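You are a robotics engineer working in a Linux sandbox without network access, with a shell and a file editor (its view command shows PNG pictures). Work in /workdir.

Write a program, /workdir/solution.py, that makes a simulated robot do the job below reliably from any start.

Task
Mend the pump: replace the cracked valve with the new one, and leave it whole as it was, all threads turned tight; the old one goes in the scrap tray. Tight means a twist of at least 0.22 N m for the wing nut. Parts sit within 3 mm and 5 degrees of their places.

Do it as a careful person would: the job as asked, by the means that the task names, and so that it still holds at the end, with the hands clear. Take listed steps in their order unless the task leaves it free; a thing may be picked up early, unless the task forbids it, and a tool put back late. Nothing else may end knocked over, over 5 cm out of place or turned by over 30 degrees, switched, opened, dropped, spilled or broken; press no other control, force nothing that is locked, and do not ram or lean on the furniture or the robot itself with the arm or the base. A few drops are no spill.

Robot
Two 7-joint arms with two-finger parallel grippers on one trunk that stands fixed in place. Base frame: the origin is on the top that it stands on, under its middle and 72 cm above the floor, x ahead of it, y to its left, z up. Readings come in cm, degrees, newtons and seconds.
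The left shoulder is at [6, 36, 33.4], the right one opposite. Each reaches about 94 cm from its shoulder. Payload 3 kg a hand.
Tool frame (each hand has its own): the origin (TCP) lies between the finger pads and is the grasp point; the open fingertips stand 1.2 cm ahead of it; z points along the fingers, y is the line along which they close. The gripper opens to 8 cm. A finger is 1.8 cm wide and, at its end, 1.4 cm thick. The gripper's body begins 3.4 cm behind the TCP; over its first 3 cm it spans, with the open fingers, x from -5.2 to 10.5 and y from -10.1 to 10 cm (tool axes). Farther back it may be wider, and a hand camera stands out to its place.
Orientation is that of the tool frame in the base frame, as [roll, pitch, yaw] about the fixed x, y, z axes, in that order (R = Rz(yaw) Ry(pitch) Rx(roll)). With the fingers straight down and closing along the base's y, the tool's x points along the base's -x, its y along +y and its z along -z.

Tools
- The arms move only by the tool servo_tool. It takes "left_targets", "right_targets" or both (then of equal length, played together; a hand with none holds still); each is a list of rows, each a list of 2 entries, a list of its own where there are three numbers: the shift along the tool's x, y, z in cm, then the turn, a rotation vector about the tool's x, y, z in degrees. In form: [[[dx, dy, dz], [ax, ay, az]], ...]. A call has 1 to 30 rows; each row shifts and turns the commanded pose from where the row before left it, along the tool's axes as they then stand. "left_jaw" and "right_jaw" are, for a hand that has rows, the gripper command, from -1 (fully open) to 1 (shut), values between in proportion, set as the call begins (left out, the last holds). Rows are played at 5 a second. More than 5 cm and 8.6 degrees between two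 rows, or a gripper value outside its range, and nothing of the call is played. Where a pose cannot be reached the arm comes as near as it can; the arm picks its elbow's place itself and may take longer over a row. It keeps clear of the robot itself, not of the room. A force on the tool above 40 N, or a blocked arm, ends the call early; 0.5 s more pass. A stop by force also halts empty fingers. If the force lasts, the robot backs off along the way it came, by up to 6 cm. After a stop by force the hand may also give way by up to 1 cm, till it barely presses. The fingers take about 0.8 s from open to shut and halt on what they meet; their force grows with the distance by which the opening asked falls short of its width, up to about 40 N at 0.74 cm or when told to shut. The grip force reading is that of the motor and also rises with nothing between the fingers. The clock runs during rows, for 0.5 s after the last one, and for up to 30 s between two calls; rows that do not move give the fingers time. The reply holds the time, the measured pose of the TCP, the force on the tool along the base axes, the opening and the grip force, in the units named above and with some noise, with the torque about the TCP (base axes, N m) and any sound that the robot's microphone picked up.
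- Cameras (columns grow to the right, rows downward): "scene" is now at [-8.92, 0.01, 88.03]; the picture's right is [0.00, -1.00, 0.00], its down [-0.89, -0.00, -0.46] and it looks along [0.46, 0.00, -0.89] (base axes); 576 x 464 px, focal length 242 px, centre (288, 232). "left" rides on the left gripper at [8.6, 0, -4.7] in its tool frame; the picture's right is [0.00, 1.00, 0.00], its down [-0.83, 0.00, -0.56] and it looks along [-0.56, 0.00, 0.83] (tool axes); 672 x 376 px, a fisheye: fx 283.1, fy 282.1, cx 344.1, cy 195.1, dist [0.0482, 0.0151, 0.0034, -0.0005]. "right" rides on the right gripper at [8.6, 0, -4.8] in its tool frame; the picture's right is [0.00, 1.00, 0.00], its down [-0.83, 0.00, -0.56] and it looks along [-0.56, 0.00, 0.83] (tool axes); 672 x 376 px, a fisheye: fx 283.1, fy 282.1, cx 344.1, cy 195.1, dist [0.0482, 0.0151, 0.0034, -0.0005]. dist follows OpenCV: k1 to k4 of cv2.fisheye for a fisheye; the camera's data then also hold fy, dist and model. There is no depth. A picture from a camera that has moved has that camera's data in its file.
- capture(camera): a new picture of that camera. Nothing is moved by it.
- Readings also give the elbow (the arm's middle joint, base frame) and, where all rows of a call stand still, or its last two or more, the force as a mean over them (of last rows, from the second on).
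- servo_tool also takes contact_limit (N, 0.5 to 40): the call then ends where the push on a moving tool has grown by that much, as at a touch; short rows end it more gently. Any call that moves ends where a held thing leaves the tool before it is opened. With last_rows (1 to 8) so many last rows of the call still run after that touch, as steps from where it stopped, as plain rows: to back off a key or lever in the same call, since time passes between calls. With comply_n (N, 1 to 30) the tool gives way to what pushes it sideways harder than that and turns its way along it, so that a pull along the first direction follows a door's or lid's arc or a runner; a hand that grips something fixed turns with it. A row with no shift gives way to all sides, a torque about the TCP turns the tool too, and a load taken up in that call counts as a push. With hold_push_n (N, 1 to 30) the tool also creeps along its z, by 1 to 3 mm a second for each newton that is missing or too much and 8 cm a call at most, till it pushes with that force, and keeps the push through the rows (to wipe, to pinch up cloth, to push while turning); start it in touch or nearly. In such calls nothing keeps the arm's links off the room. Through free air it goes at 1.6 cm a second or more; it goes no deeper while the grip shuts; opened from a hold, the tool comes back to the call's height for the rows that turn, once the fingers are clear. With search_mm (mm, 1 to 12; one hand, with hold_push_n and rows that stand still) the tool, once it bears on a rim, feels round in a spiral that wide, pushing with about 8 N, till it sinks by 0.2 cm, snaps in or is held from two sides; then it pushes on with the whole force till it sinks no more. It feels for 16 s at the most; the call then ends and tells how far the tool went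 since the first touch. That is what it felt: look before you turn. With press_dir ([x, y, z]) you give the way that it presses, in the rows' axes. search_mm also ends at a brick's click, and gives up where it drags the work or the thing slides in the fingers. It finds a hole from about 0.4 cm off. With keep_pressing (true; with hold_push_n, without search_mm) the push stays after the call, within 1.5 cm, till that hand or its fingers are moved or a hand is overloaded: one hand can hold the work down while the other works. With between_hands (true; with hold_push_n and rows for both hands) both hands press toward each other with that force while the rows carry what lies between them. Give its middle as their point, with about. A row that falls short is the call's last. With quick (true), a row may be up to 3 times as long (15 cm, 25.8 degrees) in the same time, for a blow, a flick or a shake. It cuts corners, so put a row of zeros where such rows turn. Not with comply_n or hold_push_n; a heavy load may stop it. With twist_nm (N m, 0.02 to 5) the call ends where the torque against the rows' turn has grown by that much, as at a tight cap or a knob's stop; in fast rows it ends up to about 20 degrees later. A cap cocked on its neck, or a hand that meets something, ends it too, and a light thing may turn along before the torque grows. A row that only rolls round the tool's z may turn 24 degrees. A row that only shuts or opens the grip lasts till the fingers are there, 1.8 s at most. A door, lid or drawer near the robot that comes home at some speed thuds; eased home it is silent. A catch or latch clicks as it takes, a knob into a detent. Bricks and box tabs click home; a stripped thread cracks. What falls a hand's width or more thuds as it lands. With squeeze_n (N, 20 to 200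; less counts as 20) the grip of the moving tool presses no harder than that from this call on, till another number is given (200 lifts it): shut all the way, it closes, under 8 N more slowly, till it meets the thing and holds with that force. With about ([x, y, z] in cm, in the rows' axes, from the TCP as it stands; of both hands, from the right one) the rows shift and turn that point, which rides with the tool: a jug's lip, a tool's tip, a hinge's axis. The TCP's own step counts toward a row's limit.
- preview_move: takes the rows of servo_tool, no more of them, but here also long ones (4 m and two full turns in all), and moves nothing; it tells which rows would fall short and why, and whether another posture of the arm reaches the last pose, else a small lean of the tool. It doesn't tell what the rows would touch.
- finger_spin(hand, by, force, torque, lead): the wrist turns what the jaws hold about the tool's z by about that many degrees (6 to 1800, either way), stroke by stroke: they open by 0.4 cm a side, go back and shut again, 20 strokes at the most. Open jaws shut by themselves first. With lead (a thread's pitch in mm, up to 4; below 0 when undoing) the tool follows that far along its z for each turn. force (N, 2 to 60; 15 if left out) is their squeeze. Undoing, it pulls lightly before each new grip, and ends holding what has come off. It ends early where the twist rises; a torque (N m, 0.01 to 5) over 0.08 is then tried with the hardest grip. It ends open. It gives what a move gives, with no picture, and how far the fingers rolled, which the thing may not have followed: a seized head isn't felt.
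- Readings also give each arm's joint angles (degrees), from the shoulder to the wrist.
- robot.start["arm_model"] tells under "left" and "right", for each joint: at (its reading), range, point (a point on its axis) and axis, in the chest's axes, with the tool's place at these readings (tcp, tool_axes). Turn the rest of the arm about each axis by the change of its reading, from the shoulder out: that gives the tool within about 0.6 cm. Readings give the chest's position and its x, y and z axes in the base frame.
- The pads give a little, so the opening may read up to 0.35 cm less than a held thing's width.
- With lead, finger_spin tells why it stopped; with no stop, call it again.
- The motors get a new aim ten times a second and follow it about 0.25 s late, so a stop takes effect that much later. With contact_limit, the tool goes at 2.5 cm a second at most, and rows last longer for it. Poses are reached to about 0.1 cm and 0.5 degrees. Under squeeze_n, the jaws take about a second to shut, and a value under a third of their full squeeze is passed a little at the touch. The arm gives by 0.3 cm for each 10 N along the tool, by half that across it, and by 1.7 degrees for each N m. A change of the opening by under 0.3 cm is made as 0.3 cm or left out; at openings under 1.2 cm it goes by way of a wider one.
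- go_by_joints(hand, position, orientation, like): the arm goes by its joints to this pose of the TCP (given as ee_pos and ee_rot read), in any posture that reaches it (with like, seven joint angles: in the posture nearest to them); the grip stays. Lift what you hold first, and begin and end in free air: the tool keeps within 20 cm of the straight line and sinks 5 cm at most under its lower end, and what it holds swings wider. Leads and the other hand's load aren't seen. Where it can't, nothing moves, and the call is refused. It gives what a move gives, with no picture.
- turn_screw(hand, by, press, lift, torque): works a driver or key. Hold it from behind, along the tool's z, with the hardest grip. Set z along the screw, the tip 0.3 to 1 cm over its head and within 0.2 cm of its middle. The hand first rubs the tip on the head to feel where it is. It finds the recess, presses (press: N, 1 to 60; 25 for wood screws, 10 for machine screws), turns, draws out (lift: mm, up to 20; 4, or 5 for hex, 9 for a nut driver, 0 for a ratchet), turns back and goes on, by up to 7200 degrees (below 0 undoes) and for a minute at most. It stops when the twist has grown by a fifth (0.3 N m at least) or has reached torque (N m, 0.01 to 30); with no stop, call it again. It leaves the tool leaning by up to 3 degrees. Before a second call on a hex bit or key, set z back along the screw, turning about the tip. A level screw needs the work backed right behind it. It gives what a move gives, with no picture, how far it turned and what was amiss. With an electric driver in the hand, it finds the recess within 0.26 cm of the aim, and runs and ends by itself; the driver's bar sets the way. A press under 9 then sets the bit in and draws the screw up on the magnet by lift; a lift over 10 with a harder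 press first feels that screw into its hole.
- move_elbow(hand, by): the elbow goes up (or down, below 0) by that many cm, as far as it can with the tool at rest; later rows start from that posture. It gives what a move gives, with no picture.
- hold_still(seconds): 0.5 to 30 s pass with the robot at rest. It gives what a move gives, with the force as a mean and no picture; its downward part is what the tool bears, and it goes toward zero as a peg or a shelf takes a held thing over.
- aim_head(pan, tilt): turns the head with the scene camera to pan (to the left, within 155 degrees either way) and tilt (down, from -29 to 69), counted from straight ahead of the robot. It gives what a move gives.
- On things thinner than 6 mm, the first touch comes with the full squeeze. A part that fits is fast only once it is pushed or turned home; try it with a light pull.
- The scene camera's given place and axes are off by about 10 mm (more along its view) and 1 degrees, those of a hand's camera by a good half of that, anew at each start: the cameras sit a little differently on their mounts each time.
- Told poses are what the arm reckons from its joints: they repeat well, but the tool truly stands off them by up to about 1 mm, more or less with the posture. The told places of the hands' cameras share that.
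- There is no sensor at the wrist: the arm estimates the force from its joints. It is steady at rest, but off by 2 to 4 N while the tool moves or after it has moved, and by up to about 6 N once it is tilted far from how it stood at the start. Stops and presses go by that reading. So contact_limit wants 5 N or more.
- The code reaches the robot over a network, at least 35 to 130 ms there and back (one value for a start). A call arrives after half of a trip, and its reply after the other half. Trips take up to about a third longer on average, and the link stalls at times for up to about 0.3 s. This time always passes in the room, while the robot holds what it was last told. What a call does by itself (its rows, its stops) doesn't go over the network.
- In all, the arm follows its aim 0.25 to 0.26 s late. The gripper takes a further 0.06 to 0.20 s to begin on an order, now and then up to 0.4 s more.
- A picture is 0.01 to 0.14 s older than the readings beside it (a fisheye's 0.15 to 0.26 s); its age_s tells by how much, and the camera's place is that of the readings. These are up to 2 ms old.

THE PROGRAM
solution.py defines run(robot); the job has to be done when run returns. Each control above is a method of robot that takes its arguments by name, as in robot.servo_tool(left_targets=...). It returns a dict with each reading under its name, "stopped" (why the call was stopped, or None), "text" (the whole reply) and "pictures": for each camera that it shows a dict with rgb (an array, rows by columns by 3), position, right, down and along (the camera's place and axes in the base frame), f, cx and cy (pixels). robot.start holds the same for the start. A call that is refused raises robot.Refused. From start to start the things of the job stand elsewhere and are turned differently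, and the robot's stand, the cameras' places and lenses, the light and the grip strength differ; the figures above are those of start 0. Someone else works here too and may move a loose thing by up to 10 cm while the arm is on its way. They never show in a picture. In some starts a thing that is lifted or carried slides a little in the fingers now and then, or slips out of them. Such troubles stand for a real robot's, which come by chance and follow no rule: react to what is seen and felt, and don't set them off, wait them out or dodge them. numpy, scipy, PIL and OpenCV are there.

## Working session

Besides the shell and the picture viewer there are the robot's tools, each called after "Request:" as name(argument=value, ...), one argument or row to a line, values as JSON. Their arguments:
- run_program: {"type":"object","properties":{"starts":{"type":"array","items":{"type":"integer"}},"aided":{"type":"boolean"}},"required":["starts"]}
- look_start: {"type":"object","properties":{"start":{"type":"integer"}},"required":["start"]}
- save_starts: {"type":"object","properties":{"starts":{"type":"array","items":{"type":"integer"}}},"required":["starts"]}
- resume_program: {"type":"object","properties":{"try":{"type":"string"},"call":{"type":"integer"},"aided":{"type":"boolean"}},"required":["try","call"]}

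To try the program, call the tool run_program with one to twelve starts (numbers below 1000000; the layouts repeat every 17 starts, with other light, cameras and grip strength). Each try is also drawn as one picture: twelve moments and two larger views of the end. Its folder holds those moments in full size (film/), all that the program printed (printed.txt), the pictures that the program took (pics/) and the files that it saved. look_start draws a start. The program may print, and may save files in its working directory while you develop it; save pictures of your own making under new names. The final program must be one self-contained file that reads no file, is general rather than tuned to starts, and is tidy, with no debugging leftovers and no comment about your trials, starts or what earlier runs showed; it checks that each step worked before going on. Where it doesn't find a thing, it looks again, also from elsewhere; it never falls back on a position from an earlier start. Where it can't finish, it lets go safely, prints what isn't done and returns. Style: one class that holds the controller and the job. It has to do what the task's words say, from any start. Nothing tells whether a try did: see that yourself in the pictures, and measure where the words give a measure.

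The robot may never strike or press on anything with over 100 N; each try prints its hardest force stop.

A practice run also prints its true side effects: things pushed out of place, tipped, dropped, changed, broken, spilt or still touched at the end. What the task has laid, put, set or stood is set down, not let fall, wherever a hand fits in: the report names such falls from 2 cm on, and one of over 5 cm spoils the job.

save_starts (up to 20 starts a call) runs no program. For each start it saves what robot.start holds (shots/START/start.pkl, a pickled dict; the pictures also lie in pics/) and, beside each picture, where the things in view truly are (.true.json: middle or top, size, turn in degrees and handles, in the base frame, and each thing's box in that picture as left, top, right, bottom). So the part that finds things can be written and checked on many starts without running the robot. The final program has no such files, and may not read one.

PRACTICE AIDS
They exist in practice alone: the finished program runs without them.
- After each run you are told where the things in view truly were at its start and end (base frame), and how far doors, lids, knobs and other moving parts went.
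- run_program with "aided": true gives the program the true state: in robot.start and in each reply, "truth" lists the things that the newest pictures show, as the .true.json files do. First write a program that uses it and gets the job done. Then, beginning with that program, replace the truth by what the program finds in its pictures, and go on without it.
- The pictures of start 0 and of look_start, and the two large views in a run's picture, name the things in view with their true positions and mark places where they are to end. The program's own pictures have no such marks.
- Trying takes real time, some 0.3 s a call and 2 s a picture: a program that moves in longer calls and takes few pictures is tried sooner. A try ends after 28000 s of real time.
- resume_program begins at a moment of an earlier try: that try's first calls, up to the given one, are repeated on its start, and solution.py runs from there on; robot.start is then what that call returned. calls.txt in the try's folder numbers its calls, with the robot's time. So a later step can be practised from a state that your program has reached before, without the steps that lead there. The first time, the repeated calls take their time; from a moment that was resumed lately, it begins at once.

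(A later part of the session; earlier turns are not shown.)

```bash
cd /workdir && sed -n 420,760p src/d_job.py
```

```text
    def floor(self, point):
        """The height of what is under a point: the pump's board, the tray's floor or the table."""
        under = [height for name, (size, height) in FLOORS.items()
                 if name in self.places and (np.abs(apply(inv(self.places[name]), point)[:2]) < size).all()]
        return max(under, default=0.0)

    def seek(self, name, view, spot, spans):
        """The best fit of a thing that rests near a spot in any way that it can; its frame is at its middle."""
        middle = pose(*self.skins[name].mean(0))
        yaws = {'barrel': range(0, 360, 12), 'leaflet': range(30, 151, 8)}.get(name, range(0, 180, 12))
        rests = [[pose(rz=yaw) for yaw in ((0,) if kind(name) == 'valve' else yaws)]]
        rests += [[pose(rz=yaw) @ pose(rx=tilt) @ pose(rz=spin) for yaw in range(0, 360, 15)]
                  for tilt, spin in (LOOSE[kind(name)].rests if name in self.upset else ())]
        model, step = placed(MODELS[name], inv(middle)), {'leaflet': 1.5, 'nut': 0.3}.get(kind(name), 0.5)
        return max((locate(model, [self.resting(name, turn, spot) @ middle for turn in turns], spans, step,
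                           [(0, 0, 12)], view, LYING if name in self.upset else ON_TABLE, 6 if turns is rests[0] else 3)
                    for turns in rests), key=merit)

    def sight(self, name, view, last=None, span=0.0):
        """Looks for a thing on the table, anywhere or within a span of its last pose, and notes its pose if found."""
        middle = self.skins[name].mean(0)
        spots, spans = ([apply(last, middle)], (span, span, 0)) if span else AREAS.get(name, AREAS['part'])
        level = self.floor(spots[0]) if span and name in PARTS else 0.0
        view = self.screened(view, [name, *(FLOORS if name in self.upset else ['tray'])],
                             last if 0 < span < 5 else None)
        found = max((self.seek(name, view, (*spot[:2], level), spans) for spot in spots), key=merit)
        ray = view.camera[:3, 3] - found.frame[:3, 3]
        for height in [height for _, height in FLOORS.values()] + [0.0] if name in PARTS else ():
            spot = found.frame[:3, 3] + ray * (height - level) / ray[2]
            if self.floor(spot) == height:
                found = found if height == level else self.seek(name, view, (*spot[:2], height), (1, 1, 0))
                level = height
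                break
        frame = found.frame @ pose(*-middle)
        around = apply(frame, self.skins[name])
        around = around[around[:, 2] < around[:, 2].min() + 0.3] * (1, 1, 0)
        cells, seen = in_sight(view, around + 3 * unit(around - found.frame[:3, 3] * (1, 1, 0)))
        on_table = span or level or name in BIG or (view.colours['table'][cells][seen] > 0.5).sum() > 0.4 * seen.sum()
        at_feet = min(np.linalg.norm(frame[:2, 3] - foot) for foot in FEET) < 9
        least_score, least_share = (0.38, 0.6) if name == 'tray' and not span else (LEAST_SCORE, LEAST_SHARE)
        if name in self.upset and not (span and close(frame, last, 1.5, 12)):
            least_score, least_share = 0.25, 0.65
        if at_feet or not on_table or found.score < least_score or found.share < least_share:
            return False
        if tilt_of(frame) < 15:
            self.upset.discard(name)
            frame = pose(*frame[:2, 3], level, rz=bearing(frame[:3, 0]))
            if name == 'new valve':
                frame = frame @ pose(rz=flap_turn(view, frame))
            elif span and name != 'barrel':
                turn = bearing(last[:3, 0]) - bearing(frame[:3, 0])
                frame = frame @ pose(rz=turn if name == 'old valve' else 180 * round(turn / 180))
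        self.places[name] = frame
        return True

    def outlooks(self, name, last):
        """Views of the table: from the hand round a pose, if one is given, and then from farther off.
        The head's camera helps, except with a fallen part, for which it is too coarse."""
        near = [] if last is None else [(*last[:2, 3], 22, heading(self.tool) + turn) for turn in (0, 120, -120)]
        wide = [(22, -13, 32, 170), (24, 9, 32, 120), (38, -12, 32, 0), (29, -33, 32, 260), (37, 16, 32, 50)]
        if last is None:
            yield self.look('scene')
        for x, y, z, yaw in near + wide:
            spots = [[hand_at((x, y, z + higher), yaw + turn) @ pose(x=8)]
                     for higher, turn in product((0, 6, 12), (0, -25, 25))]
            if self.approach(spots, 0.5 * np.arange(9), self.width) is not None:
                yield self.look()
                if name not in self.upset:
                    yield self.look('scene')

    def find(self, name, last=None):
        """Looks for a thing from here if it was here last, and then all over the table."""
        if last is not None:
            view, has_fallen = self.look(), name in self.upset and name in self.released
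            if not has_fallen and self.sight(name, view, last, 2):
                return
            self.upset.update({name} & set(PARTS))
            if self.sight(name, view, last, 13):
                return
        if not any(self.sight(name, view) for view in self.outlooks(name, last)):
            raise RuntimeError(f'cannot find the {name}')

    def trace(self, name):
        """Finds a part that has left the fingers: in its seat if it was over that, else on the table."""
        last, seat = self.released[name], self.seat(name)
        if level_gap(last, seat) < 2.5:
            for _ in range(3):
                if level_gap(self.tool, seat) < 3 and self.sight_seat(name, self.look()):
                    self.fitted.append(name)
                    self.upset.discard(name)
                    break
                turns = np.arange(0, 360, 20)
                self.reach([[hand_at(seat[:3, 3] + (0, 0, PARTS[name].height + 4), heading(self.tool) + turn)]
                            for turn in turns], 0.05 * np.abs(np.abs(wrap(turns)) - 50), PARTS[name].opening)
            else:
                self.upset.add(name)
        if name not in self.fitted:
            self.find(name, last)
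        del self.released[name]

    # ---------------------------------------------------------------------------------- surveying

    def find_pump(self):
        """Finds the pump roughly with the head's camera; gives that view."""
        for aim in (None, (0, 65), (30, 60), (-30, 60)):
            if aim:
                self.call('aim_head', pan=aim[0], tilt=aim[1])
            view = self.look('scene')
            view = view._replace(hidden=shadow_mask(view.lens, view.camera, view.robot[len(MAST):]))
            frame, score, _ = locate(self.pump_model(), [pose(20, 0, rz=yaw) for yaw in range(0, 360, 10)],
                                     (26, 36, 0), 1.0, [(0, 0, 10)], view, ON_TABLE)
            if score > 0.3:
                self.place_pump(frame)
                return view
        raise RuntimeError('cannot find the pump')

    def calibrate(self):
        """Looks at the pump from several sides, and so learns its exact place and how the hand's camera sits."""
        model, views, sights = self.pump_model(), [], []
        for yaw in (70, 160, 115, 90, 180):
            above = self.places['foot'][:3, 3]
            self.reach([[hand_at(above + (0, 0, 34), yaw + turn) @ pose(x=back)]
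                        for back in (4, 8, 12) for turn in (0, -15, 15)], 0.5 * np.arange(9), 8.0)
            view = self.screened(self.look(), self.fitted, self.places['foot'])
            guesses = [self.places['foot'] @ pose(rz=turn) for turn in (-8, -4, 0, 4, 8)]
            frame, score, share = locate(model, guesses, (6, 6, 2.4), 0.6, [(0, 0, 4)], view, (1, 1, 1, 1, 1, 2))
            if score > 0.3 and share > 0.6:
                views.append(view)
                sights.append(frame)
                self.place_pump(pose(*frame[:2, 3], rz=bearing(frame[:3, 0])))
            if len(views) == 3:
                break
        else:
            raise RuntimeError('cannot see the pump well enough')

        def misfit(guess):
            corners, pump, mount = block((-6, 6), (-3, 3), (2, 20)), pose(*guess[:2], rz=guess[2]), pose(*guess[3:])
            seen = np.array([view.camera @ mount @ inv(view.camera) @ frame for view, frame in zip(views, sights)])
            return np.r_[guess[3:], 6 * (apply(seen, corners) - apply(pump, corners)).ravel()]

        best = least_squares(misfit, np.r_[twist(self.places['foot'])[[0, 1, 5]], np.zeros(6)], loss='soft_l1').x
        views = [view._replace(camera=view.camera @ pose(*best[3:])) for view in views]
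        frame, change, share = fit(model, pose(*best[:2], rz=best[2]), views, (1, 1, 0.001, 0.01, 0.01, 2), (0.5,) * 6)
        if share < 0.6:
            raise RuntimeError('the views of the pump do not agree')
        self.mounts['right'] = self.mounts['right'] @ pose(*best[3:]) @ pose(*change)
        self.place_pump(frame)

    def find_table(self, view):
        """Notes where the table is bare, and where it ends at the wall."""
        spots = lattice((40, 40, 0), 1) + (50, -15, 0)
        cells, seen = in_sight(self.screened(view), spots)
        top = seen & (cv2.blur(view.colours['table'], (5, 5))[cells] > 0.2)
        self.bare = spots[cKDTree(spots[~top]).query(spots)[0] > 6]
        if not len(self.bare):
            raise RuntimeError('cannot see a free place on the table')
        self.wall = np.median([self.bare[self.bare[:, 1] == y, 0].max() for y in set(self.bare[:, 1])]) + 3

    def survey(self):
        view = self.find_pump()
        self.find_table(view)
        rough = self.places['foot']
        self.park_other_arm()
        self.calibrate()
        exact = self.places['foot']
        seen, true = (unit(apply(inv(view.camera) @ frame, (0, 0, 12))) for frame in (rough, exact))
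        turn = pose(0, 0, 0, *np.degrees(np.cross(seen, true)))
        self.mounts['scene'] = self.mounts['scene'] @ turn
        view = view._replace(camera=view.camera @ turn)
        for name in ('leaflet', 'new valve', 'tray'):
            if not self.sight(name, view):
                self.find(name)
        self.find_table(view)

    # ----------------------------------------------------------------------------------- handling

    def stances(self, name, grip):
        """The poses in which a part in this grip can be left at the origin, the most upright first. Where the hand
        cannot lean far enough, a big part is laid down, and a small one let go at a tilt, to tip onto its foot.
        Held by its spout, the barrel cannot be stood up, as it would swing."""
        if name in BIG:
            upright = [(0, 0)] if np.hypot(*grip[:2, 3]) < 3 else []
            turns = (pose(rx=tilt) @ pose(rz=spin) for tilt, spin in upright + LOOSE[name].rests)
        else:
            axis = unit(np.cross(grip[:3, 2], (0, 0, -1)))
            turns = (pose(0, 0, 0, *angle * axis) for angle in range(0, 181, 5))
        for turn in turns:
            stance = self.resting(name, turn, (0, 0, 0))
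            lift = max(0.4 - body_height(stance @ grip), -tips_height(stance @ grip), 0)
            if lift < 1.2 and tilt_of(stance @ grip) > 100:
                yield up(stance, lift)

    def holds(self, name, place, margin=1.2):
        """The routes by which the hand can take a part that rests like this, and their costs. A lying part is best
        taken from the side of its top, so that it can then be stood up. The barrel is too heavy for that in most
        grips: its routes go on to tip it, if it lands with this margin, or else it is carried as it lies."""
        routes, costs, tilt, others = [], [], tilt_of(place), self.surface([name])
        if tilt < 15:
            wanted = self.seat_grips.get(kind(name), [])
            grips, leans = grips_for(name, (0, -20, 20, -30, 30, 40, 50), (0,) if name in NUTS else (0, -10, 10))
            routes = [run_in(place @ grip) for grip in wanted + grips]
            costs = [0] * len(wanted) + [7 + lean for lean in leans]
        waists = next(points for limit, points in LOOSE[kind(name)].waists.items() if tilt <= limit)
        turns = (0, 180) if name in BIG and tilt < 165 else range(0, 360, 15)
        for waist, turn, pitch in product(waists, turns, (-25, -15, 0, 15, 30, 45, 55, 65)):
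            hand = hand_at(apply(place, waist), bearing(place[:3, 2]) + turn, pitch) @ pose(z=-0.4)
            hand = up(hand, max(self.floor(hand[:3, 3]) - tips_height(hand), 0))
            grip = inv(place) @ hand
            if waist == SPOUT or waist == FOOT and abs(grip[0, 1]) > 0.98:
                arc, end = tipping(place, hand)
                if others.query(apply(end, self.skins[name]))[0].min() >= margin:
                    routes.append(run_in(hand) + arc)
                    costs.append(0.05 * (360 - tilt_of(hand) - tilt_of(arc[-1])))
            if name != 'barrel' or waist in (COLLAR, SPOUT) or abs(pitch) <= 15:
                stance = next(self.stances(name, grip), place)
                routes.append(run_in(hand))
                costs.append(12 + 0.3 * tilt_of(stance) + 10 * abs(grip[2, 1]) + 0.03 * abs(pitch))
        return routes, costs

    def take(self, name, goal, back=(0, 0, 1)):
        """Comes to a part from above or from that side, shuts the fingers on it and makes sure that they hold it."""
        back, opening = np.array(back), self.width
        start = pose(*back * (back @ (self.tool - goal)[:3, 3])) @ goal
        self.settle(start)
        self.move(pose(*back * 3) @ goal, 2.0)
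        stopped = self.play(straight(self.tool, goal, 1.0), contact_limit=12)
        if close(self.tool, goal, 0.4 if stopped else 1.0, 4):
            self.play([self.tool], opening=0)
            if abs(self.width - PARTS[name].width) < 0.5 or name not in self.fitted and self.width > 0.2:
                return inv(self.places[name]) @ self.tool @ pose(y=(inv(self.tool) @ goal)[1, 3])
        self.set_jaws(opening)
        self.move(start, 2.0)
        self.upset.update({name} - set(self.fitted))
        raise RuntimeError(f'the fingers missed the {name}')

    def hold(self, name, grip):
        self.held, self.grip, self.held_width = name, grip, self.width
        self.slipped.discard(name)
        del self.places[name]

    def let_go(self, way):
        """Opens the fingers and draws the hand back."""
        self.release()
        self.set_jaws(self.width + 1.8)
        self.move(self.tool @ pose(z=-way), 2.0)

    def tip(self, poses):
        """Tips the held barrel, and lets go. Where that stands it up, the hand bears down on it from a
        third of the way on, so that its rim does not slide."""
        rising = poses[-1][2, 3] > self.tool[2, 3] + 1
        poses = [part for ends in zip([self.tool, *poses], poses) for part in straight(*ends, 0.7, 4)]
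        plain = len(poses) // 3 if rising else len(poses)
        if not self.play(poses[:plain]):
            self.play(poses[plain:], hold_push_n=6, press_dir=(-self.tool[2, :3]).tolist())
        self.let_go(6.0)

    def pick(self, name):
        """Takes a part off the table, wherever it is by now. If the right hand has no way to it even after a second
        look, it takes a tall part that stands in the way instead, or else leaves the part to the left hand."""
        stuck = 0
        for _ in range(TRIES):
            if stuck == 2:
                is_low = name not in BIG or name in self.upset
                for other in sorted({'barrel', 'plunger'} - {name, *self.fitted, *self.upset}):
                    if is_low and level_gap(self.places[other], self.places[name]) < 17:
                        return self.pick(other)
                self.change_hands()
            routes, costs = self.holds(name, self.places[name])
            index = self.approach(routes, costs, LOOSE[kind(name)].opening, [name, 'table'])
            if self.hand == 'right':
                self.find(name, self.places[name])
            elif index is None:
                break
            if index is None:
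                stuck += 1
                continue
            near = [route for route, cost in zip(*self.holds(name, self.places[name]))
                    if abs(cost - costs[index]) < 2 and close(route[0], self.tool, 1.0, 10)]
            if near:
                _, _, goal, *onward = min(near, key=lambda route: apart(route[0], self.tool)[1])
                self.hold(name, self.take(name, goal, -goal[:3, 2]))
                if onward:
                    self.tip(onward)
                else:
                    self.rise(3.0)
                return
        raise RuntimeError(f'the hand cannot get at the {name}')

    def set_down(self, target):
        """Lowers the held part onto a pose that it is over, till it touches."""
        if tilt_of(target) > 5:
            self.upset.add(self.held)
        goal = target @ self.grip
        if not self.play(straight(self.tool, up(goal, 1.0), 1.0), contact_limit=15):
            self.play(straight(self.tool, up(goal, -0.05), 0.25), contact_limit=6)
        if not close(self.tool, goal, 3.0, 10):
            raise RuntimeError(f'something is in the way of the {self.held}')
        self.let_go(6.0)

    def routes_down(self, targets, height):
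        """For each pose of the held part, the hand's way down to it and back out."""
        return [descent(target @ self.grip, height) + [target @ self.grip @ pose(z=-6)] for target in targets]

    def spare_spots(self, upright):
        """Some spots on bare table for the held part, and their costs: it should be away from the rest."""
        name, spots = self.held, self.bare
        costs = 0.1 * np.linalg.norm(spots[:, :2] - PARTS[name].aside, axis=1)
        costs += 2 * ((31 if name in BIG else 36) - np.linalg.norm(spots - SHOULDER, axis=1)).clip(0)
        costs += 2 * (spots[:, 0] + 12 - self.wall).clip(0)
        for other, place in self.places.items():
            wanted = 8 if other in NUTS and upright else 14
            wanted = 21 if name == 'plunger' or other in BIG and kind(name) != 'valve' else wanted
            costs += (wanted - np.linalg.norm(spots[:, :2] - place[:2, 3], axis=1)).clip(0)
        for other, place in self.parked:
            costs += 2 * (other == name) * (np.linalg.norm(spots[:, :2] - place[:2, 3], axis=1) < 6)
        best = np.argsort(costs)[np.arange(0, min(len(costs), 500) ** 0.5, 1.25).astype(int) ** 2]
        return spots[best], costs[best]

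    def spare_places(self):
        """Poses for the held part on bare table, and their costs: it should be easy to take, or to tip, from there."""
        name, opening = self.held, LOOSE[kind(self.held)].opening
        stances = list(islice(self.stances(name, self.grip), 5 if tilt_of(self.grip) < 165 else 1))
        spots, costs = self.spare_spots(tilt_of(stances[0]) < 60)
        targets, totals, others = [], [], self.surface()
        for stance in stances:
            again = [run_in(self.seat_grips[kind(name)][0])]
            if tilt_of(stance) > 60:
                routes, prices = self.holds(name, stance, margin=0)
                again = [routes[index] for index in np.argsort(prices)[:4] if len(routes[index]) > 3]
            for yaw in range(0, 360, 20):
                places = np.array([pose(*spot, rz=yaw) for spot in spots])
                swing = abs(wrap(heading(places[0] @ stance @ self.grip) - heading(self.tool)))
                if again:
                    rooms = [self.rooms_along([place @ route for place in places], opening, [name, 'table'])
                             for route in again]
                    trouble = 5 * (1.5 - np.max(rooms, 0)).clip(0, 3) + wrist_strain(places[0] @ again[0][0])
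                    if tilt_of(stance) > 60:
                        landings = (places @ np.mean(again[0], 0))[:, :3, 3] * (1, 1, 0)
                        trouble += 4 * (9 - others.query(landings)[0]).clip(0)
                else:  # a leaning hand reaches best from the side, and it did not as the part lay
```

```bash
cd /workdir && sed -n 760,1053p src/d_job.py
```

```text
                else:  # a leaning hand reaches best from the side, and it did not as the part lay
                    trouble = 8 * abs((places[0] @ stance)[:3, 2] @ unit(spots[0] - SHOULDER)) + 6 * (swing < 40)
                targets += list(places @ stance)
                totals += list(costs + 0.3 * tilt_of(stance) + trouble + 0.005 * swing)
        return targets, totals

    def put_aside(self):
        """Stands the held part on the table; chooses the place anew if the part swings in the fingers on the way."""
        for _ in range(3):
            grip, (targets, costs) = self.grip, self.spare_places()
            target = targets[self.reach(self.routes_down(targets, 4.0), costs, self.width, ['table'])]
            if self.hand == 'right' and (self.held != 'barrel' or tilt_of(target) < 60):
                self.sight_load(self.look())
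            if close(grip, self.grip, 2.0, 10):
                break
        self.parked.append((self.held, target))
        self.set_down(target)

    def scrap(self):
        """Lays the held valve in the tray, leaning the hand where the arm is cramped."""
        ways = list(product(((0, 0), (2, 1), (2, -1), (-2, 1), (-2, -1)), range(0, 360, 10),
                            (0, 15, 30, 38, 45, 50, -15, -30)))
        costs = [0.06 * abs(pitch) + 0.2 * np.hypot(*spot) for spot, _, pitch in ways]
        for _ in range(TRIES):
            tray = self.places['tray']
            targets = [self.resting(self.held, hand_at((0, 0, 0), yaw, pitch) @ inv(self.grip),
                                    apply(tray, (*spot, FLOORS['tray'][1]))) for spot, yaw, pitch in ways]
            index = self.reach(self.routes_down(targets, 8.0), costs, self.width + 1.3, ['table'])
            self.find('tray', tray)
            if level_gap(tray, self.places['tray']) < 1.5 and close(self.tool, targets[index] @ self.grip, 9, 5):
                self.sight_load(self.look())
                self.set_down(pose(*(self.places['tray'] - tray)[:3, 3] / 2) @ targets[index])
                return
        raise RuntimeError('the tray is never where it was seen')

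    def pull_out(self, name):
        """Takes a part by its grip and draws it straight up out of the pump."""
        part = PARTS[name]
        grips, costs = grips_for(name)
        routes = [descent(self.places[name] @ grip, part.clear) for grip in grips]
        index = self.reach(routes, costs, part.opening, self.fitted)
        roomy = (self.rooms_along(routes, part.opening, self.fitted) > 0.6) & np.equal(costs, 0)
        self.seat_grips.setdefault(kind(name), [grips[index], *compress(grips, roomy)])
        if name in NUTS:
            self.check_nut(name)
        else:
            self.sight_pump(self.look())
        self.hold(name, self.take(name, self.places[name] @ grips[index]))
        self.fitted.remove(name)
        free, top = up(self.tool, part.entry + 0.3), up(self.tool, part.clear)
        if self.play(straight(self.tool, free, 0.4), contact_limit=8 if name in NUTS else 25):
            self.let_go(4.0)
        else:
            self.move(top, 2.0)

    def insert(self):
        """Puts the held part into the pump; with a grip that does not allow that, puts it aside to take it anew."""
        name, part = self.held, PARTS[self.held]
        ways = list(product(range(0, 360, 5), (72, 48))) if name in NUTS else [(0, 0)]
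        seats = [self.seat(name) @ pose(rz=yaw) for yaw, _ in ways]
        routes = [descent(seat @ self.grip, part.clear) + stroke(seat, self.grip, turn, 24)[1:]
                  for seat, (_, turn) in zip(seats, ways)]
        costs = [0.003 * abs(wrap(heading(route[0]) - heading(self.tool))) - 0.1 * turn
                 for route, (_, turn) in zip(routes, ways)]
        proper = (name not in self.upset and abs(self.held_width - part.width) < 0.5 and tilt_of(self.grip) > 163
                  and any(close(self.grip, grip, 1.0, 17) for grip in grips_for(name)[0]))
        index = self.approach(routes, costs, part.opening, self.fitted) if proper else None
        if index is None or not self.lower(seats[index]):
            self.put_aside()

    def lower(self, seat):
        """Lowers the held part, by sight and by touch, into the seat that it is over; says whether it went in."""
        part, in_pump = PARTS[self.held], inv(self.places['foot']) @ seat

        def goal(height=0.0):
            return up(self.places['foot'] @ in_pump @ self.grip, height)

        def height_left():
            view = self.look()
            self.sight_load(view)
            self.sight_pump(view)
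            return self.tool[2, 3] - goal()[2, 3]

        legs = [(part.entry + 0.5, -0.1, 0.25)] if part.entry < 5 else [(part.entry + 0.5, 1.0, 0.5), (0.5, -0.1, 0.25)]
        self.settle(goal(height_left()))
        for _ in range(3):
            self.move(goal(part.entry + 1.0), 2.0)
            for top, bottom, step in legs:
                height_left()
                self.settle(goal(top), 0.05)
                if self.play(straight(self.tool, goal(bottom), step), contact_limit=7):
                    break
            if self.tool[2, 3] - goal()[2, 3] > 0.25:
                self.play([self.tool], hold_push_n=8, search_mm=3, press_dir=(-self.tool[2, :3]).tolist())
            if height_left() < 0.3:
                self.let_go(part.clear)
                return True
            self.rise(goal(part.entry + 1.0)[2, 3] - self.tool[2, 3])
        self.move(goal(part.clear), 2.0)
        return False

    # --------------------------------------------------------------------------------------- nuts

    def check_nut(self, name):
        """Measures a nut from where the hand is; gives its pose."""
        if not self.sight_seat(name, self.look()):
            raise RuntimeError(f'cannot see the {name}')
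        return self.places[name]

    def dip(self, name):
        """Lowers the shut fingertips between a nut's wings. Gives the hand's pose that would put them on its axis,
        and the point of their orbit at which they are."""
        axis = pose(*self.seat(name)[:2, 3], 21.0)
        ways = list(product(range(0, 360, 5), (0, -10, -20)))
        leans = [np.radians(pitch) for _, pitch in ways]
        hands = [hand_at((0, 0, 0), bearing(self.places['foot'][:3, 0]) + yaw, pitch)
                 @ pose(z=(0.7 + 0.9 * np.sin(lean)) / np.cos(lean) - 1.2) for (yaw, pitch), lean in zip(ways, leans)]
        routes = [[up(axis @ hand, 4), *orbit(axis @ hand, np.arange(0.125, 1, 0.25))] for hand in hands]
        costs = [0.08 * abs(pitch) + (wrap(yaw, 90) / 20) ** 2 + 0.002 * abs(wrap(heading(hand) - heading(self.tool)))
                 for (yaw, pitch), hand in zip(ways, hands)]
        hand = hands[self.reach(routes, costs, NUT.opening, self.fitted)]
        nut = self.check_nut(name)
        hand = pose(*nut[:2, 3], 21.0) @ hand
        start = wrap(bearing(nut[:3, 0]) + 90 - heading(hand), 180) / 360
        spot = orbit(hand, [start])[0]
        self.set_jaws(0)
        self.settle(up(spot, self.tool[2, 3] - spot[2, 3]))
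        self.move(spot, 1.0, contact_limit=10)
        return hand, start

    def crank(self, hand, start, end, rows_per_turn, **options):
        """Takes the fingertips round the hub, so that they push a wing ahead of them. After a stop they ease off
        and push again; says whether the nut resisted, which it does if it stops them twice in the same place."""
        stuck = np.inf
        for _ in range(4 * TRIES):
            span = np.clip(end - start, -0.8, 0.8)
            turns = start + np.linspace(0, span, int(abs(span) * rows_per_turn) + 2)
            poses, start = orbit(hand, turns), turns[-1]
            if self.play(poses[1:], **options):
                at = turns[np.argmin([level_gap(self.tool, spot) for spot in poses])]
                if abs(at - stuck) < 0.12:
                    return True
                stuck, start = at, at - 0.08 * np.sign(span)
                self.play(orbit(hand, [start]))
            elif abs(end - start) < 0.01:
                break
        return False

    def leave_nut(self, name):
        """Eases off the nut, rises and looks at it; gives its height."""
        push = np.array(self.state['right_contact_force']) * (1, 1, 0)
        self.play([pose(*0.03 * push) @ self.tool] + straight(self.tool, up(self.tool, 4.0), 2.0))
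        self.set_jaws(NUT.opening)
        return self.check_nut(name)[2, 3]

    def unscrew(self, name):
        """Turns a nut off its thread, and leaves its wings in line with the hand."""
        hand, start = self.dip(name)
        end = round(start + NUT_TURNS + 1.1) - 0.12
        resisted = self.crank(hand, start, start + 0.35, 40) or self.crank(hand, start + 0.35, end, 15)
        if self.leave_nut(name) < YOKE_TOP + 0.35 or resisted:
            raise RuntimeError(f'the {name} does not come loose')

    def run_down(self, name, turns, force=10):
        """Turns a nut on by so many turns, or till it resists with that force; says whether it did resist."""
        hand, start = self.dip(name)
        resisted = self.crank(hand, start, start - turns - 0.15, 20 if force < 20 else 60, contact_limit=force)
        if self.leave_nut(name) > YOKE_TOP + 0.35:
            raise RuntimeError(f'the {name} is not down on the yoke')
        return resisted

    def wring(self, name, turn, torque):
        """Turns the gripped nut on by that much at most, and lets go; says whether it resisted with this torque."""
        for _ in range(turn // 6):
            stopped = self.play([nudged(self.tool, np.array([0, 0, 0, 0, 0, -6]))] * 3)
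            tight = self.state['right_ft_torque'][2] > torque
            if tight or stopped:
                break
        self.set_jaws(NUT.opening)
        self.rise(4.0)
        return self.check_nut(name)[2, 3] < YOKE_TOP + 0.35 and tight

    def tighten(self, name, torque):
        """Grips a nut by its hub and turns it on, stroke by stroke, till it resists with this torque.
        Where the hand has no room for a stroke that moves it, the fingertips push the wing instead."""
        ways = [(yaw, pitch, turn, turn - wrap(yaw, 180))
                for yaw, pitch, turn in product((0, 180, -20, 160), (0, -10), (96, 72, 48, 24))]
        ways = [way for way in ways if way[3] > WING_PLAY]
        grips = [hand_at((0, 0, NUT.height), yaw, pitch) for yaw, pitch, *_ in ways]
        costs = [0.05 * abs(pitch) - 0.04 * past + 0.05 * (past - turn) for _, pitch, turn, past in ways]
        for _ in range(TRIES):
            nut = self.places[name]
            routes = [[up(nut @ grip, 4), *stroke(nut, grip, way[2], 24)] for grip, way in zip(grips, ways)]
            index = self.approach(routes, costs, NUT.opening, self.fitted)
            if index is not None and close(self.check_nut(name), nut, 1.0, 8):
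                self.take(name, self.places[name] @ grips[index])
                if self.wring(name, ways[index][2], torque):
                    return
            if close(self.places[name], nut, 1.0, 8) and self.run_down(name, 1.1, force=28):
                return
        raise RuntimeError(f'the {name} does not get tight')

    # -------------------------------------------------------------------------------------- steps

    def stands_aside(self, name):
        return name not in self.upset | self.slipped and level_gap(self.places[name], self.places['foot']) > 18

    def lies_in_tray(self, name):
        middle = apply(inv(self.places['tray']) @ self.places[name], self.skins[name].mean(0))
        return name not in self.slipped and (np.abs(middle[:2]) < (4.2, 3.2)).all()

    def sits_in_pump(self, name):
        return name in self.fitted and (name in NUTS or close(self.places[name], self.seat(name), 0.4, 4))

    def bring(self, name, arrived, deliver):
        """Fetches a part, from the pump or from the table, and delivers it, till it is seen to have arrived."""
        for _ in range(TRIES):
            if self.held and (self.held != name or self.hand == 'left'):
                self.put_aside()
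            if self.hand == 'left':
                self.change_hands()
            for part in list(self.released):
                self.trace(part)
            if name in self.places and arrived(name):
                return
            if name in self.fitted:
                if name in NUTS and name not in self.slipped:
                    self.unscrew(name)
                self.pull_out(name)
            elif not self.held:
                self.pick(name)
            if self.held == name and self.hand == 'right':
                deliver()
        raise RuntimeError(f'the {name} does not stay where it is put')

    def steps(self):
        def take_out(name):
            return f'take out the {name}', partial(self.bring, name, self.stands_aside, self.put_aside)

        def put_in(name):
            return f'put in the {name}', partial(self.bring, name, self.sits_in_pump, self.insert)

        def tighten(name, torque):
            return f'tighten the {name}', partial(self.tighten, name, torque)

        return [('find the things', self.survey),
                take_out('plunger'), take_out('near nut'), take_out('far nut'), take_out('barrel'),
                ('scrap the old valve', partial(self.bring, 'old valve', self.lies_in_tray, self.scrap)),
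                put_in('new valve'), put_in('barrel'),
                put_in('far nut'), ('run the far nut down', partial(self.run_down, 'far nut', NUT_TURNS)),
                put_in('near nut'), ('run the near nut down', partial(self.run_down, 'near nut', NUT_TURNS + 2)),
                tighten('near nut', 0.4), tighten('far nut', 0.55), tighten('near nut', 0.55),
                put_in('plunger'), ('clear the hand', partial(self.rise, 8.0))]

    def back_off(self):
        """After a trouble: opens fingers that carry nothing, and goes back up to where the hand came from."""
        if not self.held and self.width > 0.5 and self.state[f'{self.hand}_finger_force'] > 10:
            self.set_jaws(self.width + 1.5)
        self.play(straight(self.tool, up(self.tool, max(self.trail[-1][2, 3] - self.tool[2, 3], 0)), 2.0))
        self.raise_elbow()

    def attempt(self, what, step):
        """Tries a step several times; says whether it worked."""
        for again in range(TRIES):
            try:
                if again:
                    self.back_off()
                step()
                return True
            except (RuntimeError, self.robot.Refused) as trouble:
                print(f'Trying to {what}: {trouble}')
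        return False

    def give_up(self):
        """Sets down what the hand holds, in a free place or else right here, and draws the hand away."""
        self.back_off()
        if self.held:
            with suppress(RuntimeError, self.robot.Refused):
                self.put_aside()
        if self.held:
            self.play(straight(self.tool, up(self.tool, 1 - self.tool[2, 3]), 1.0), contact_limit=10)
            self.let_go(8.0)

    def run(self):
        steps = self.steps()
        while steps and self.attempt(*steps[0]):
            steps.pop(0)
        if steps:
            self.attempt('let go', self.give_up)
        print('Not done: ' + ', '.join(what for what, _ in steps) if steps else 'The pump is mended.')


def run(robot):
    PumpMender(robot).run()
```

```bash
cd /workdir && cat runs/042_start172/printed.txt; ls runs/042_start172; awk 'NR>=440' runs/042_start172/calls.txt | cut -c1-230 | head -220
```

```text
Trying to take out the plunger: the plunger slipped out of the fingers
Trying to put in the plunger: the plunger slipped out of the fingers
Trying to put in the plunger: the plunger slipped out of the fingers
Trying to put in the plunger: the plunger slipped out of the fingers
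Trying to put in the plunger: the plunger slipped out of the fingers
Trying to put in the plunger: the hand cannot get at the plunger
Not done: put in the plunger, clear the hand
calls.txt
film.png
printed.txt
solution.py
440 726.9 s servo_tool
441 727.9 s servo_tool
442 728.7 s preview_move
443 731.6 s servo_tool
444 732.5 s servo_tool
445 733.7 s go_by_joints
446 734.8 s go_by_joints
447 735.8 s hold_still
448 735.9 s capture
449 739.4 s preview_move
450 742.6 s servo_tool
451 742.9 s preview_move
452 744.0 s hold_still
453 744.1 s capture
454 746.6 s servo_tool
455 747.6 s servo_tool
456 749.4 s servo_tool
457 751.1 s servo_tool
458 752.0 s servo_tool
459 753.5 s preview_move
460 760.1 s servo_tool
461 763.2 s servo_tool
462 763.4 s preview_move
463 764.4 s hold_still
464 764.5 s capture
465 766.4 s preview_move
466 773.0 s servo_tool
467 774.4 s servo_tool
468 775.8 s go_by_joints
469 776.9 s go_by_joints
470 778.1 s go_by_joints
471 778.2 s preview_move
472 779.3 s hold_still
473 779.4 s capture
474 781.9 s servo_tool
475 783.5 s servo_tool
476 784.6 s servo_tool
477 785.8 s servo_tool
478 786.9 s hold_still
479 787.0 s capture
480 791.1 s preview_move
481 792.7 s servo_tool
482 792.8 s preview_move
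483 793.9 s hold_still
484 794.0 s capture
485 796.7 s servo_tool
486 798.5 s servo_tool
487 800.1 s servo_tool
488 801.9 s servo_tool
489 804.0 s preview_move
490 805.7 s servo_tool
491 807.2 s servo_tool
492 808.3 s go_by_joints
493 809.4 s go_by_joints
494 810.5 s hold_still
495 810.6 s capture
496 814.7 s preview_move
497 817.1 s servo_tool
498 817.2 s preview_move
499 818.3 s hold_still
500 818.4 s capture
501 821.0 s servo_tool
502 822.0 s servo_tool
503 823.8 s servo_tool
504 825.5 s servo_tool
505 826.6 s servo_tool
506 828.6 s preview_move
507 831.0 s servo_tool
508 831.1 s preview_move
509 832.2 s hold_still
510 832.2 s capture
511 834.7 s servo_tool
512 836.3 s servo_tool
513 837.3 s servo_tool
514 838.6 s servo_tool
515 839.7 s hold_still
516 839.8 s capture
517 843.9 s preview_move
518 845.2 s servo_tool
519 845.4 s preview_move
520 846.4 s hold_still
521 846.5 s capture
522 849.4 s servo_tool
523 851.1 s servo_tool
524 852.6 s servo_tool
525 853.8 s servo_tool
526 854.8 s servo_tool
527 855.9 s hold_still
528 856.0 s capture
529 860.2 s preview_move
530 866.8 s servo_tool
531 866.9 s preview_move
532 868.0 s hold_still
533 868.1 s capture
534 893.6 s preview_move
535 900.8 s servo_tool
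536 900.9 s preview_move
537 902.0 s hold_still
538 902.1 s capture
539 904.9 s servo_tool
540 906.7 s servo_tool
541 908.2 s servo_tool
542 909.2 s servo_tool
543 910.3 s preview_move
544 912.7 s servo_tool
545 912.8 s preview_move
546 913.9 s hold_still
547 914.0 s capture
548 916.4 s servo_tool
549 918.0 s servo_tool
550 919.0 s servo_tool
551 920.2 s servo_tool
552 921.3 s hold_still
553 921.3 s capture
554 925.4 s preview_move
555 926.8 s servo_tool
556 926.9 s preview_move
557 928.0 s hold_still
558 928.0 s capture
559 931.1 s servo_tool
560 932.9 s servo_tool
561 934.5 s servo_tool
562 935.5 s servo_tool
563 939.7 s preview_move
564 942.1 s servo_tool
565 942.2 s preview_move
566 943.3 s hold_still
567 943.4 s capture
568 945.9 s servo_tool
569 947.5 s servo_tool
570 948.5 s servo_tool
571 949.6 s servo_tool
572 950.7 s hold_still
573 950.9 s capture
574 955.4 s preview_move
575 956.8 s servo_tool
576 956.9 s preview_move
577 958.0 s hold_still
578 958.0 s capture
579 961.0 s servo_tool
580 962.8 s servo_tool
581 964.0 s servo_tool
582 965.0 s servo_tool
583 966.1 s preview_move
584 968.5 s servo_tool
585 968.6 s preview_move
586 969.7 s hold_still
587 969.8 s capture
588 972.3 s servo_tool
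589 973.9 s servo_tool
590 975.0 s servo_tool
591 976.2 s servo_tool
592 977.3 s hold_still
593 977.4 s capture
594 981.6 s preview_move
595 983.0 s servo_tool
596 983.1 s preview_move
597 984.2 s hold_still
598 984.3 s capture
599 990.2 s preview_move
600 992.4 s servo_tool
601 992.5 s preview_move
602 993.6 s hold_still
603 993.7 s capture
604 1019.9 s preview_move
605 1021.9 s servo_tool
606 1022.0 s preview_move
607 1023.1 s hold_still
608 1023.2 s capture
609 1028.9 s preview_move
610 1031.1 s servo_tool
611 1031.2 s preview_move
612 1032.3 s hold_still
613 1032.4 s capture
614 1057.1 s preview_move
615 1059.3 s servo_tool
616 1059.4 s preview_move
617 1060.5 s hold_still
618 1060.6 s capture
619 1066.4 s preview_move
620 1068.6 s servo_tool
621 1068.7 s preview_move
622 1069.8 s hold_still
623 1069.9 s capture
624 1094.7 s preview_move
625 1096.9 s servo_tool
626 1097.0 s preview_move
627 1098.1 s hold_still
628 1098.2 s capture
629 1103.8 s preview_move
630 1106.0 s servo_tool
631 1106.1 s preview_move
632 1107.2 s hold_still
633 1107.3 s capture
634 1131.1 s preview_move
635 1133.2 s servo_tool
636 1133.4 s preview_move
637 1134.5 s hold_still
638 1134.5 s capture
639 1139.9 s preview_move
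640 1142.1 s servo_tool
641 1142.2 s preview_move
642 1143.3 s hold_still
643 1143.4 s capture
644 1167.7 s servo_tool
645 1168.9 s go_by_joints
646 1170.0 s go_by_joints
```

```bash
cd /workdir && cat src/z_dev.py; cat dev/sub.py; cat dev/s.sh; cat dev/exp_drop.py
```

```text
# ======================================================================== development harness
import os, pickle, sys, time, json, traceback, inspect
np.set_printoptions(precision=2, suppress=True, linewidth=220)
LOG, LIMIT = None, 1300
def log(*a):
    print(*a, file=LOG, flush=True)
def f6(T):
    return '-' if T is None else str(twist(T).round(2))
class Proxy:
    def __init__(s, robot): s.r = robot; s.n = 0; s.start = robot.start; s.Refused = robot.Refused
    def __getattr__(s, name):
        def f(**k):
            s.n += 1
            if DEV.state['t'] > LIMIT: raise KeyError('out of time')
            try: out = getattr(s.r, name)(**k)
            except s.Refused as e:
                log(f'#{s.n} {name} REFUSED {e}'); raise
            who = [fr.function for fr in inspect.stack(0)[1:9] if fr.function not in ('call', 'play', 'travel', 'f', 'attempt', 'run', '<genexpr>')][:3]
            extra = ' | '.join(l for l in out.get('text', '').split('\n') if l and not l.startswith(('left_', 'right_', 't:', 'chest', 'head pan', 'right joints allow')))
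            opts = {a: (round(b, 2) if isinstance(b, float) else b) for a, b in k.items() if a not in ('right_targets', 'left_targets', 'position', 'orientation', 'like')}
            if name == 'servo_tool' or name in ('move_elbow', 'go_by_joints', 'finger_spin'):
                h = DEV.hand
                log(f"#{s.n} {out['t']:.1f} {'<'.join(who)} {name if name != 'servo_tool' else len(k.get(h + '_targets', []))} {opts or ''} p{out[h + '_ee_pos']} r{out[h + '_ee_rot']} F{out[h + '_contact_force']} Tz{out[h + '_ft_torque'][2]} w{out[h + '_grip_width']} g{out[h + '_finger_force']} q{np.round(out[h + '_joint angles']).astype(int)} {'STOP ' + str(out['stopped']) if out['stopped'] else ''} {extra[:260]}")
            elif name == 'preview_move':
                if 'every row' not in extra: log(f'#{s.n} preview {extra[:200]}')
            elif extra and name != 'capture': log(f'#{s.n} {name} {extra[:200]}')
            return out
        return f
_locate, _fit = locate, fit
def mname(model):
    return next((k for k, v in MODELS.items() if v is model), '?')
def locate(model, guesses, spans, *a):
    t = time.process_time(); out = _locate(model, guesses, spans, *a)
    log(f'      locate {mname(model)} span {spans} -> {f6(out[0])} score {out[1]:.2f} share {out[2]:.2f} cpu {time.process_time() - t:.1f}')
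    if DEV.views: DEV.views[-1]['fits'].append((mname(model), list(DEV.fitted), tuple(out)))
    return out
KEEP = ('mounts', 'table_tints', 'places', 'fitted', 'seat_grips', 'held', 'grip', 'bare', 'released', 'upset', 'slipped', 'held_width', 'wall', 'trail', 'parked')
class Dev(PumpMender):
    def __init__(s, robot):
        global LOG, DEV
        LOG = open('log.txt', 'w'); DEV = s
        super().__init__(Proxy(robot)); s.views = []; s.skip = None
        if robot.start['t'] > 0.5:
            snap = pickle.load(open(open('/workdir/dev/resume.txt').read().strip(), 'rb'))
            if 'state' in snap: snap = dict(snap['state'], n=snap['n'], what=None)
            s.robot.n, s.skip = snap.pop('n'), snap.pop('what'); s.__dict__.update(snap)
    def snapshot(s, what):
        state = {k: v for k, v in s.__dict__.items() if k not in ('robot', 'state', 'skins', 'limits', 'views', 'skip')}
        pickle.dump(dict(state, n=s.robot.n, what=what), open(f'snap_{s.robot.n}.pkl', 'wb'))
    def steps(s):
        steps = super().steps()
        if s.skip: steps = steps[[w for w, _ in steps].index(s.skip):]
        def wrapped(what, step):
            def go():
                log(f'=== {what} (snap_{s.robot.n}) t={s.state["t"]} cpu={time.process_time():.0f}'); s.snapshot(what)
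                try: step()
                except Exception as e:
                    log('!!! ', repr(e), [f'{f.name}:{f.lineno}' for f in traceback.extract_tb(e.__traceback__)][1:]); raise
                finally: s.flush()
            return go
        return [(w, wrapped(w, f)) for w, f in steps]
    def flush(s):
        for v in s.views: pickle.dump(v, open(f'view_{v["n"]}.pkl', 'wb'))
        s.views = []
    def look(s, camera='right'):
        s.flush(); v = super().look(camera); truth = s.state.get('truth') or []
        s.views.append(dict(n=s.robot.n, lens=dict(v.lens), camera=v.camera, robot=v.robot, tool=s.tool, width=s.width, truth=truth, fits=[], name=camera, state=pickle.loads(pickle.dumps({k: getattr(s, k) for k in KEEP})), q=s.joints, ql=s.state['left_joint angles']))
        log(f'   view_{s.robot.n} {camera} ' + ' '.join(f"{t['name'].split()[-1] if 'valve' not in t['name'] else t['name'][:3]}{t.get('centre', t.get('top'))}/{t['yaw']:.0f}/{t.get('tilt', 0):.0f}".replace(' ', '') for t in truth if t['name'] != 'leaflet'))
        return v
    def sight_pump(s, view):
        before = s.places['foot']; super().sight_pump(view); log('      pump', f6(s.places['foot']), 'same' if before is s.places['foot'] else '')
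    def sight_load(s, view):
        before = s.grip; log('      load expected at', f6(s.tool @ inv(before))); super().sight_load(view); log('      load moved in hand by', f6(inv(s.grip) @ before))
        if s.views: s.views[-1]['fits'].append((s.held, list(s.fitted), (s.tool @ inv(s.grip), 0, 0)))
    def calibrate(s):
        super().calibrate(); log('      calibrated', f6(s.places['foot']), 'mount', f6(s.mounts['right']))
    def approach(s, routes, costs, opening, touching=()):
        t = time.process_time(); i = super().approach(routes, costs, opening, touching)
        if i is None: log('      reach NONE of', len(routes), 'best room', s.rooms_along(routes, opening, touching).max().round(1)); return i
        g = min(routes[i], key=lambda T: round(T[2, 3], 2))
        r = s.rehearse(s.joints[None], [routes[i]], opening, touching).min()
        log(f'      reach {g[:3, 3]} yaw {heading(g) % 360:.0f} lean {twist(inv(hand_at((0, 0, 0), heading(g))) @ g)[3:5]} room {r:.1f} of {len(routes)} cpu {time.process_time() - t:.1f}')
        return i
    def sight(s, name, view, *a):
        ok = super().sight(name, view, *a); T = s.places.get(name)
        log(f'      sight {name}', f'{T[:3, 3]} yaw {bearing(T[:3, 0]):.0f} tilt {tilt_of(T):.0f}' if ok else 'NONE', 'upset' if name in s.upset else '')
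        if s.views: s.views[-1]['fits'].append((name, list(s.fitted), (T if ok else np.eye(4), 0, 0)))
        return ok
    def sight_seat(s, name, view):
        ok = super().sight_seat(name, view); log(f'      seat {name}', f6(inv(s.seat(name)) @ s.places[name]) if ok else 'NONE'); return ok
def run(robot):
    global TRIES
    d = Dev(robot)
    try: d.run()
    except Exception as e:
        log(traceback.format_exc()); print('CRASH', repr(e)[:150])
    finally:
        d.flush(); import resource; log('END', d.state['t'], 'cpu', time.process_time(), 'MB', resource.getrusage(0).ru_maxrss // 1024)
def sub(path, *pairs):
    s=open(path).read()
    for a,b in zip(pairs[::2],pairs[1::2]):
        assert s.count(a)==1,(s.count(a),a)
        s=s.replace(a,b)
    open(path,'w').write(s)
J='/workdir/src/d_job.py'; A='/workdir/src/a_shapes.py'; B='/workdir/src/b_vision.py'; C='/workdir/src/c_arm.py'; Z='/workdir/src/z_dev.py'
#!/bin/bash
# s.sh run "from step text" "to step text" [n] [w]: compact log between two step headings
awk -v a="=== $2" -v b="=== $3" 'on&&index($0,b)==1{exit} index($0,a)==1{on=1} on' /workdir/runs/$1/log.txt | grep -v "locate\|pump \[\|hold_still\|load exp\|go_by\|set_jaws<\|move<rise" | sed -e 's/ scrap\[.*//; s/, /,/g; s/  */ /g; s/ g[0-9.]* q\[[^]]*\]//; s/.right_jaw.: /jaw/; s/.contact_limit.: /lim/; s/ cpu [0-9.]*//; s/approach<approach<//; s/stops so far.*//; s/(right hand)//; s/the commanded.*//' | awk -v k="${K:-nut}" '/^ view_/{o=" " $1; for(i=3;i<=NF;i++) if(index($i,k)==1) o=o " " $i; print o; next} {print}' | head -${4:-40} | cut -c1-${5:-150}
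class Dev(Dev):
    drops = 0
    def attempt(s, what, step):
        if not hasattr(s, 'rng'):
            s.rng = np.random.default_rng(int(abs(s.robot.start['pictures']['scene']['f'] + s.robot.start['right_ee_pos'][0]) * 1e4)); s.late = s.rng.random() < 0.4
        s.what, s.drops, t = what, 0, s.state['t']
        ok = super().attempt(what, step); log('RESULT', what, 'ok' if ok else 'FAILED', s.drops, round(s.state['t'] - t)); return ok
    def travel(s, poses, **options):
        if s.held and not s.skip and s.hand == 'right' and len(poses) > 7 and s.drops < (2 if s.held in NUTS else 1) and not (s.late and 'take out' in s.what) and s.held not in s.upset and s.what != 'let go' and level_gap(poses[0], poses[-1]) > 8:
            if s.rng.random() < (0.75 if s.held in NUTS else 0.3 if s.held == 'plunger' else 0.6):
                s.drops += 1; k = s.rng.integers(2, min(len(poses) - 3, 14))
                s.play(poses[:k]); name = s.held; s.upset.add(name); s.slipped.add(name); s.held = None
                s.play(poses[k:k + 3], opening=s.width + 2); s.held = name; s.release()
                log('DROP', name, f6(s.released[name])); raise RuntimeError(f'the {name} slipped (test)')
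        super().travel(poses, **options)
```

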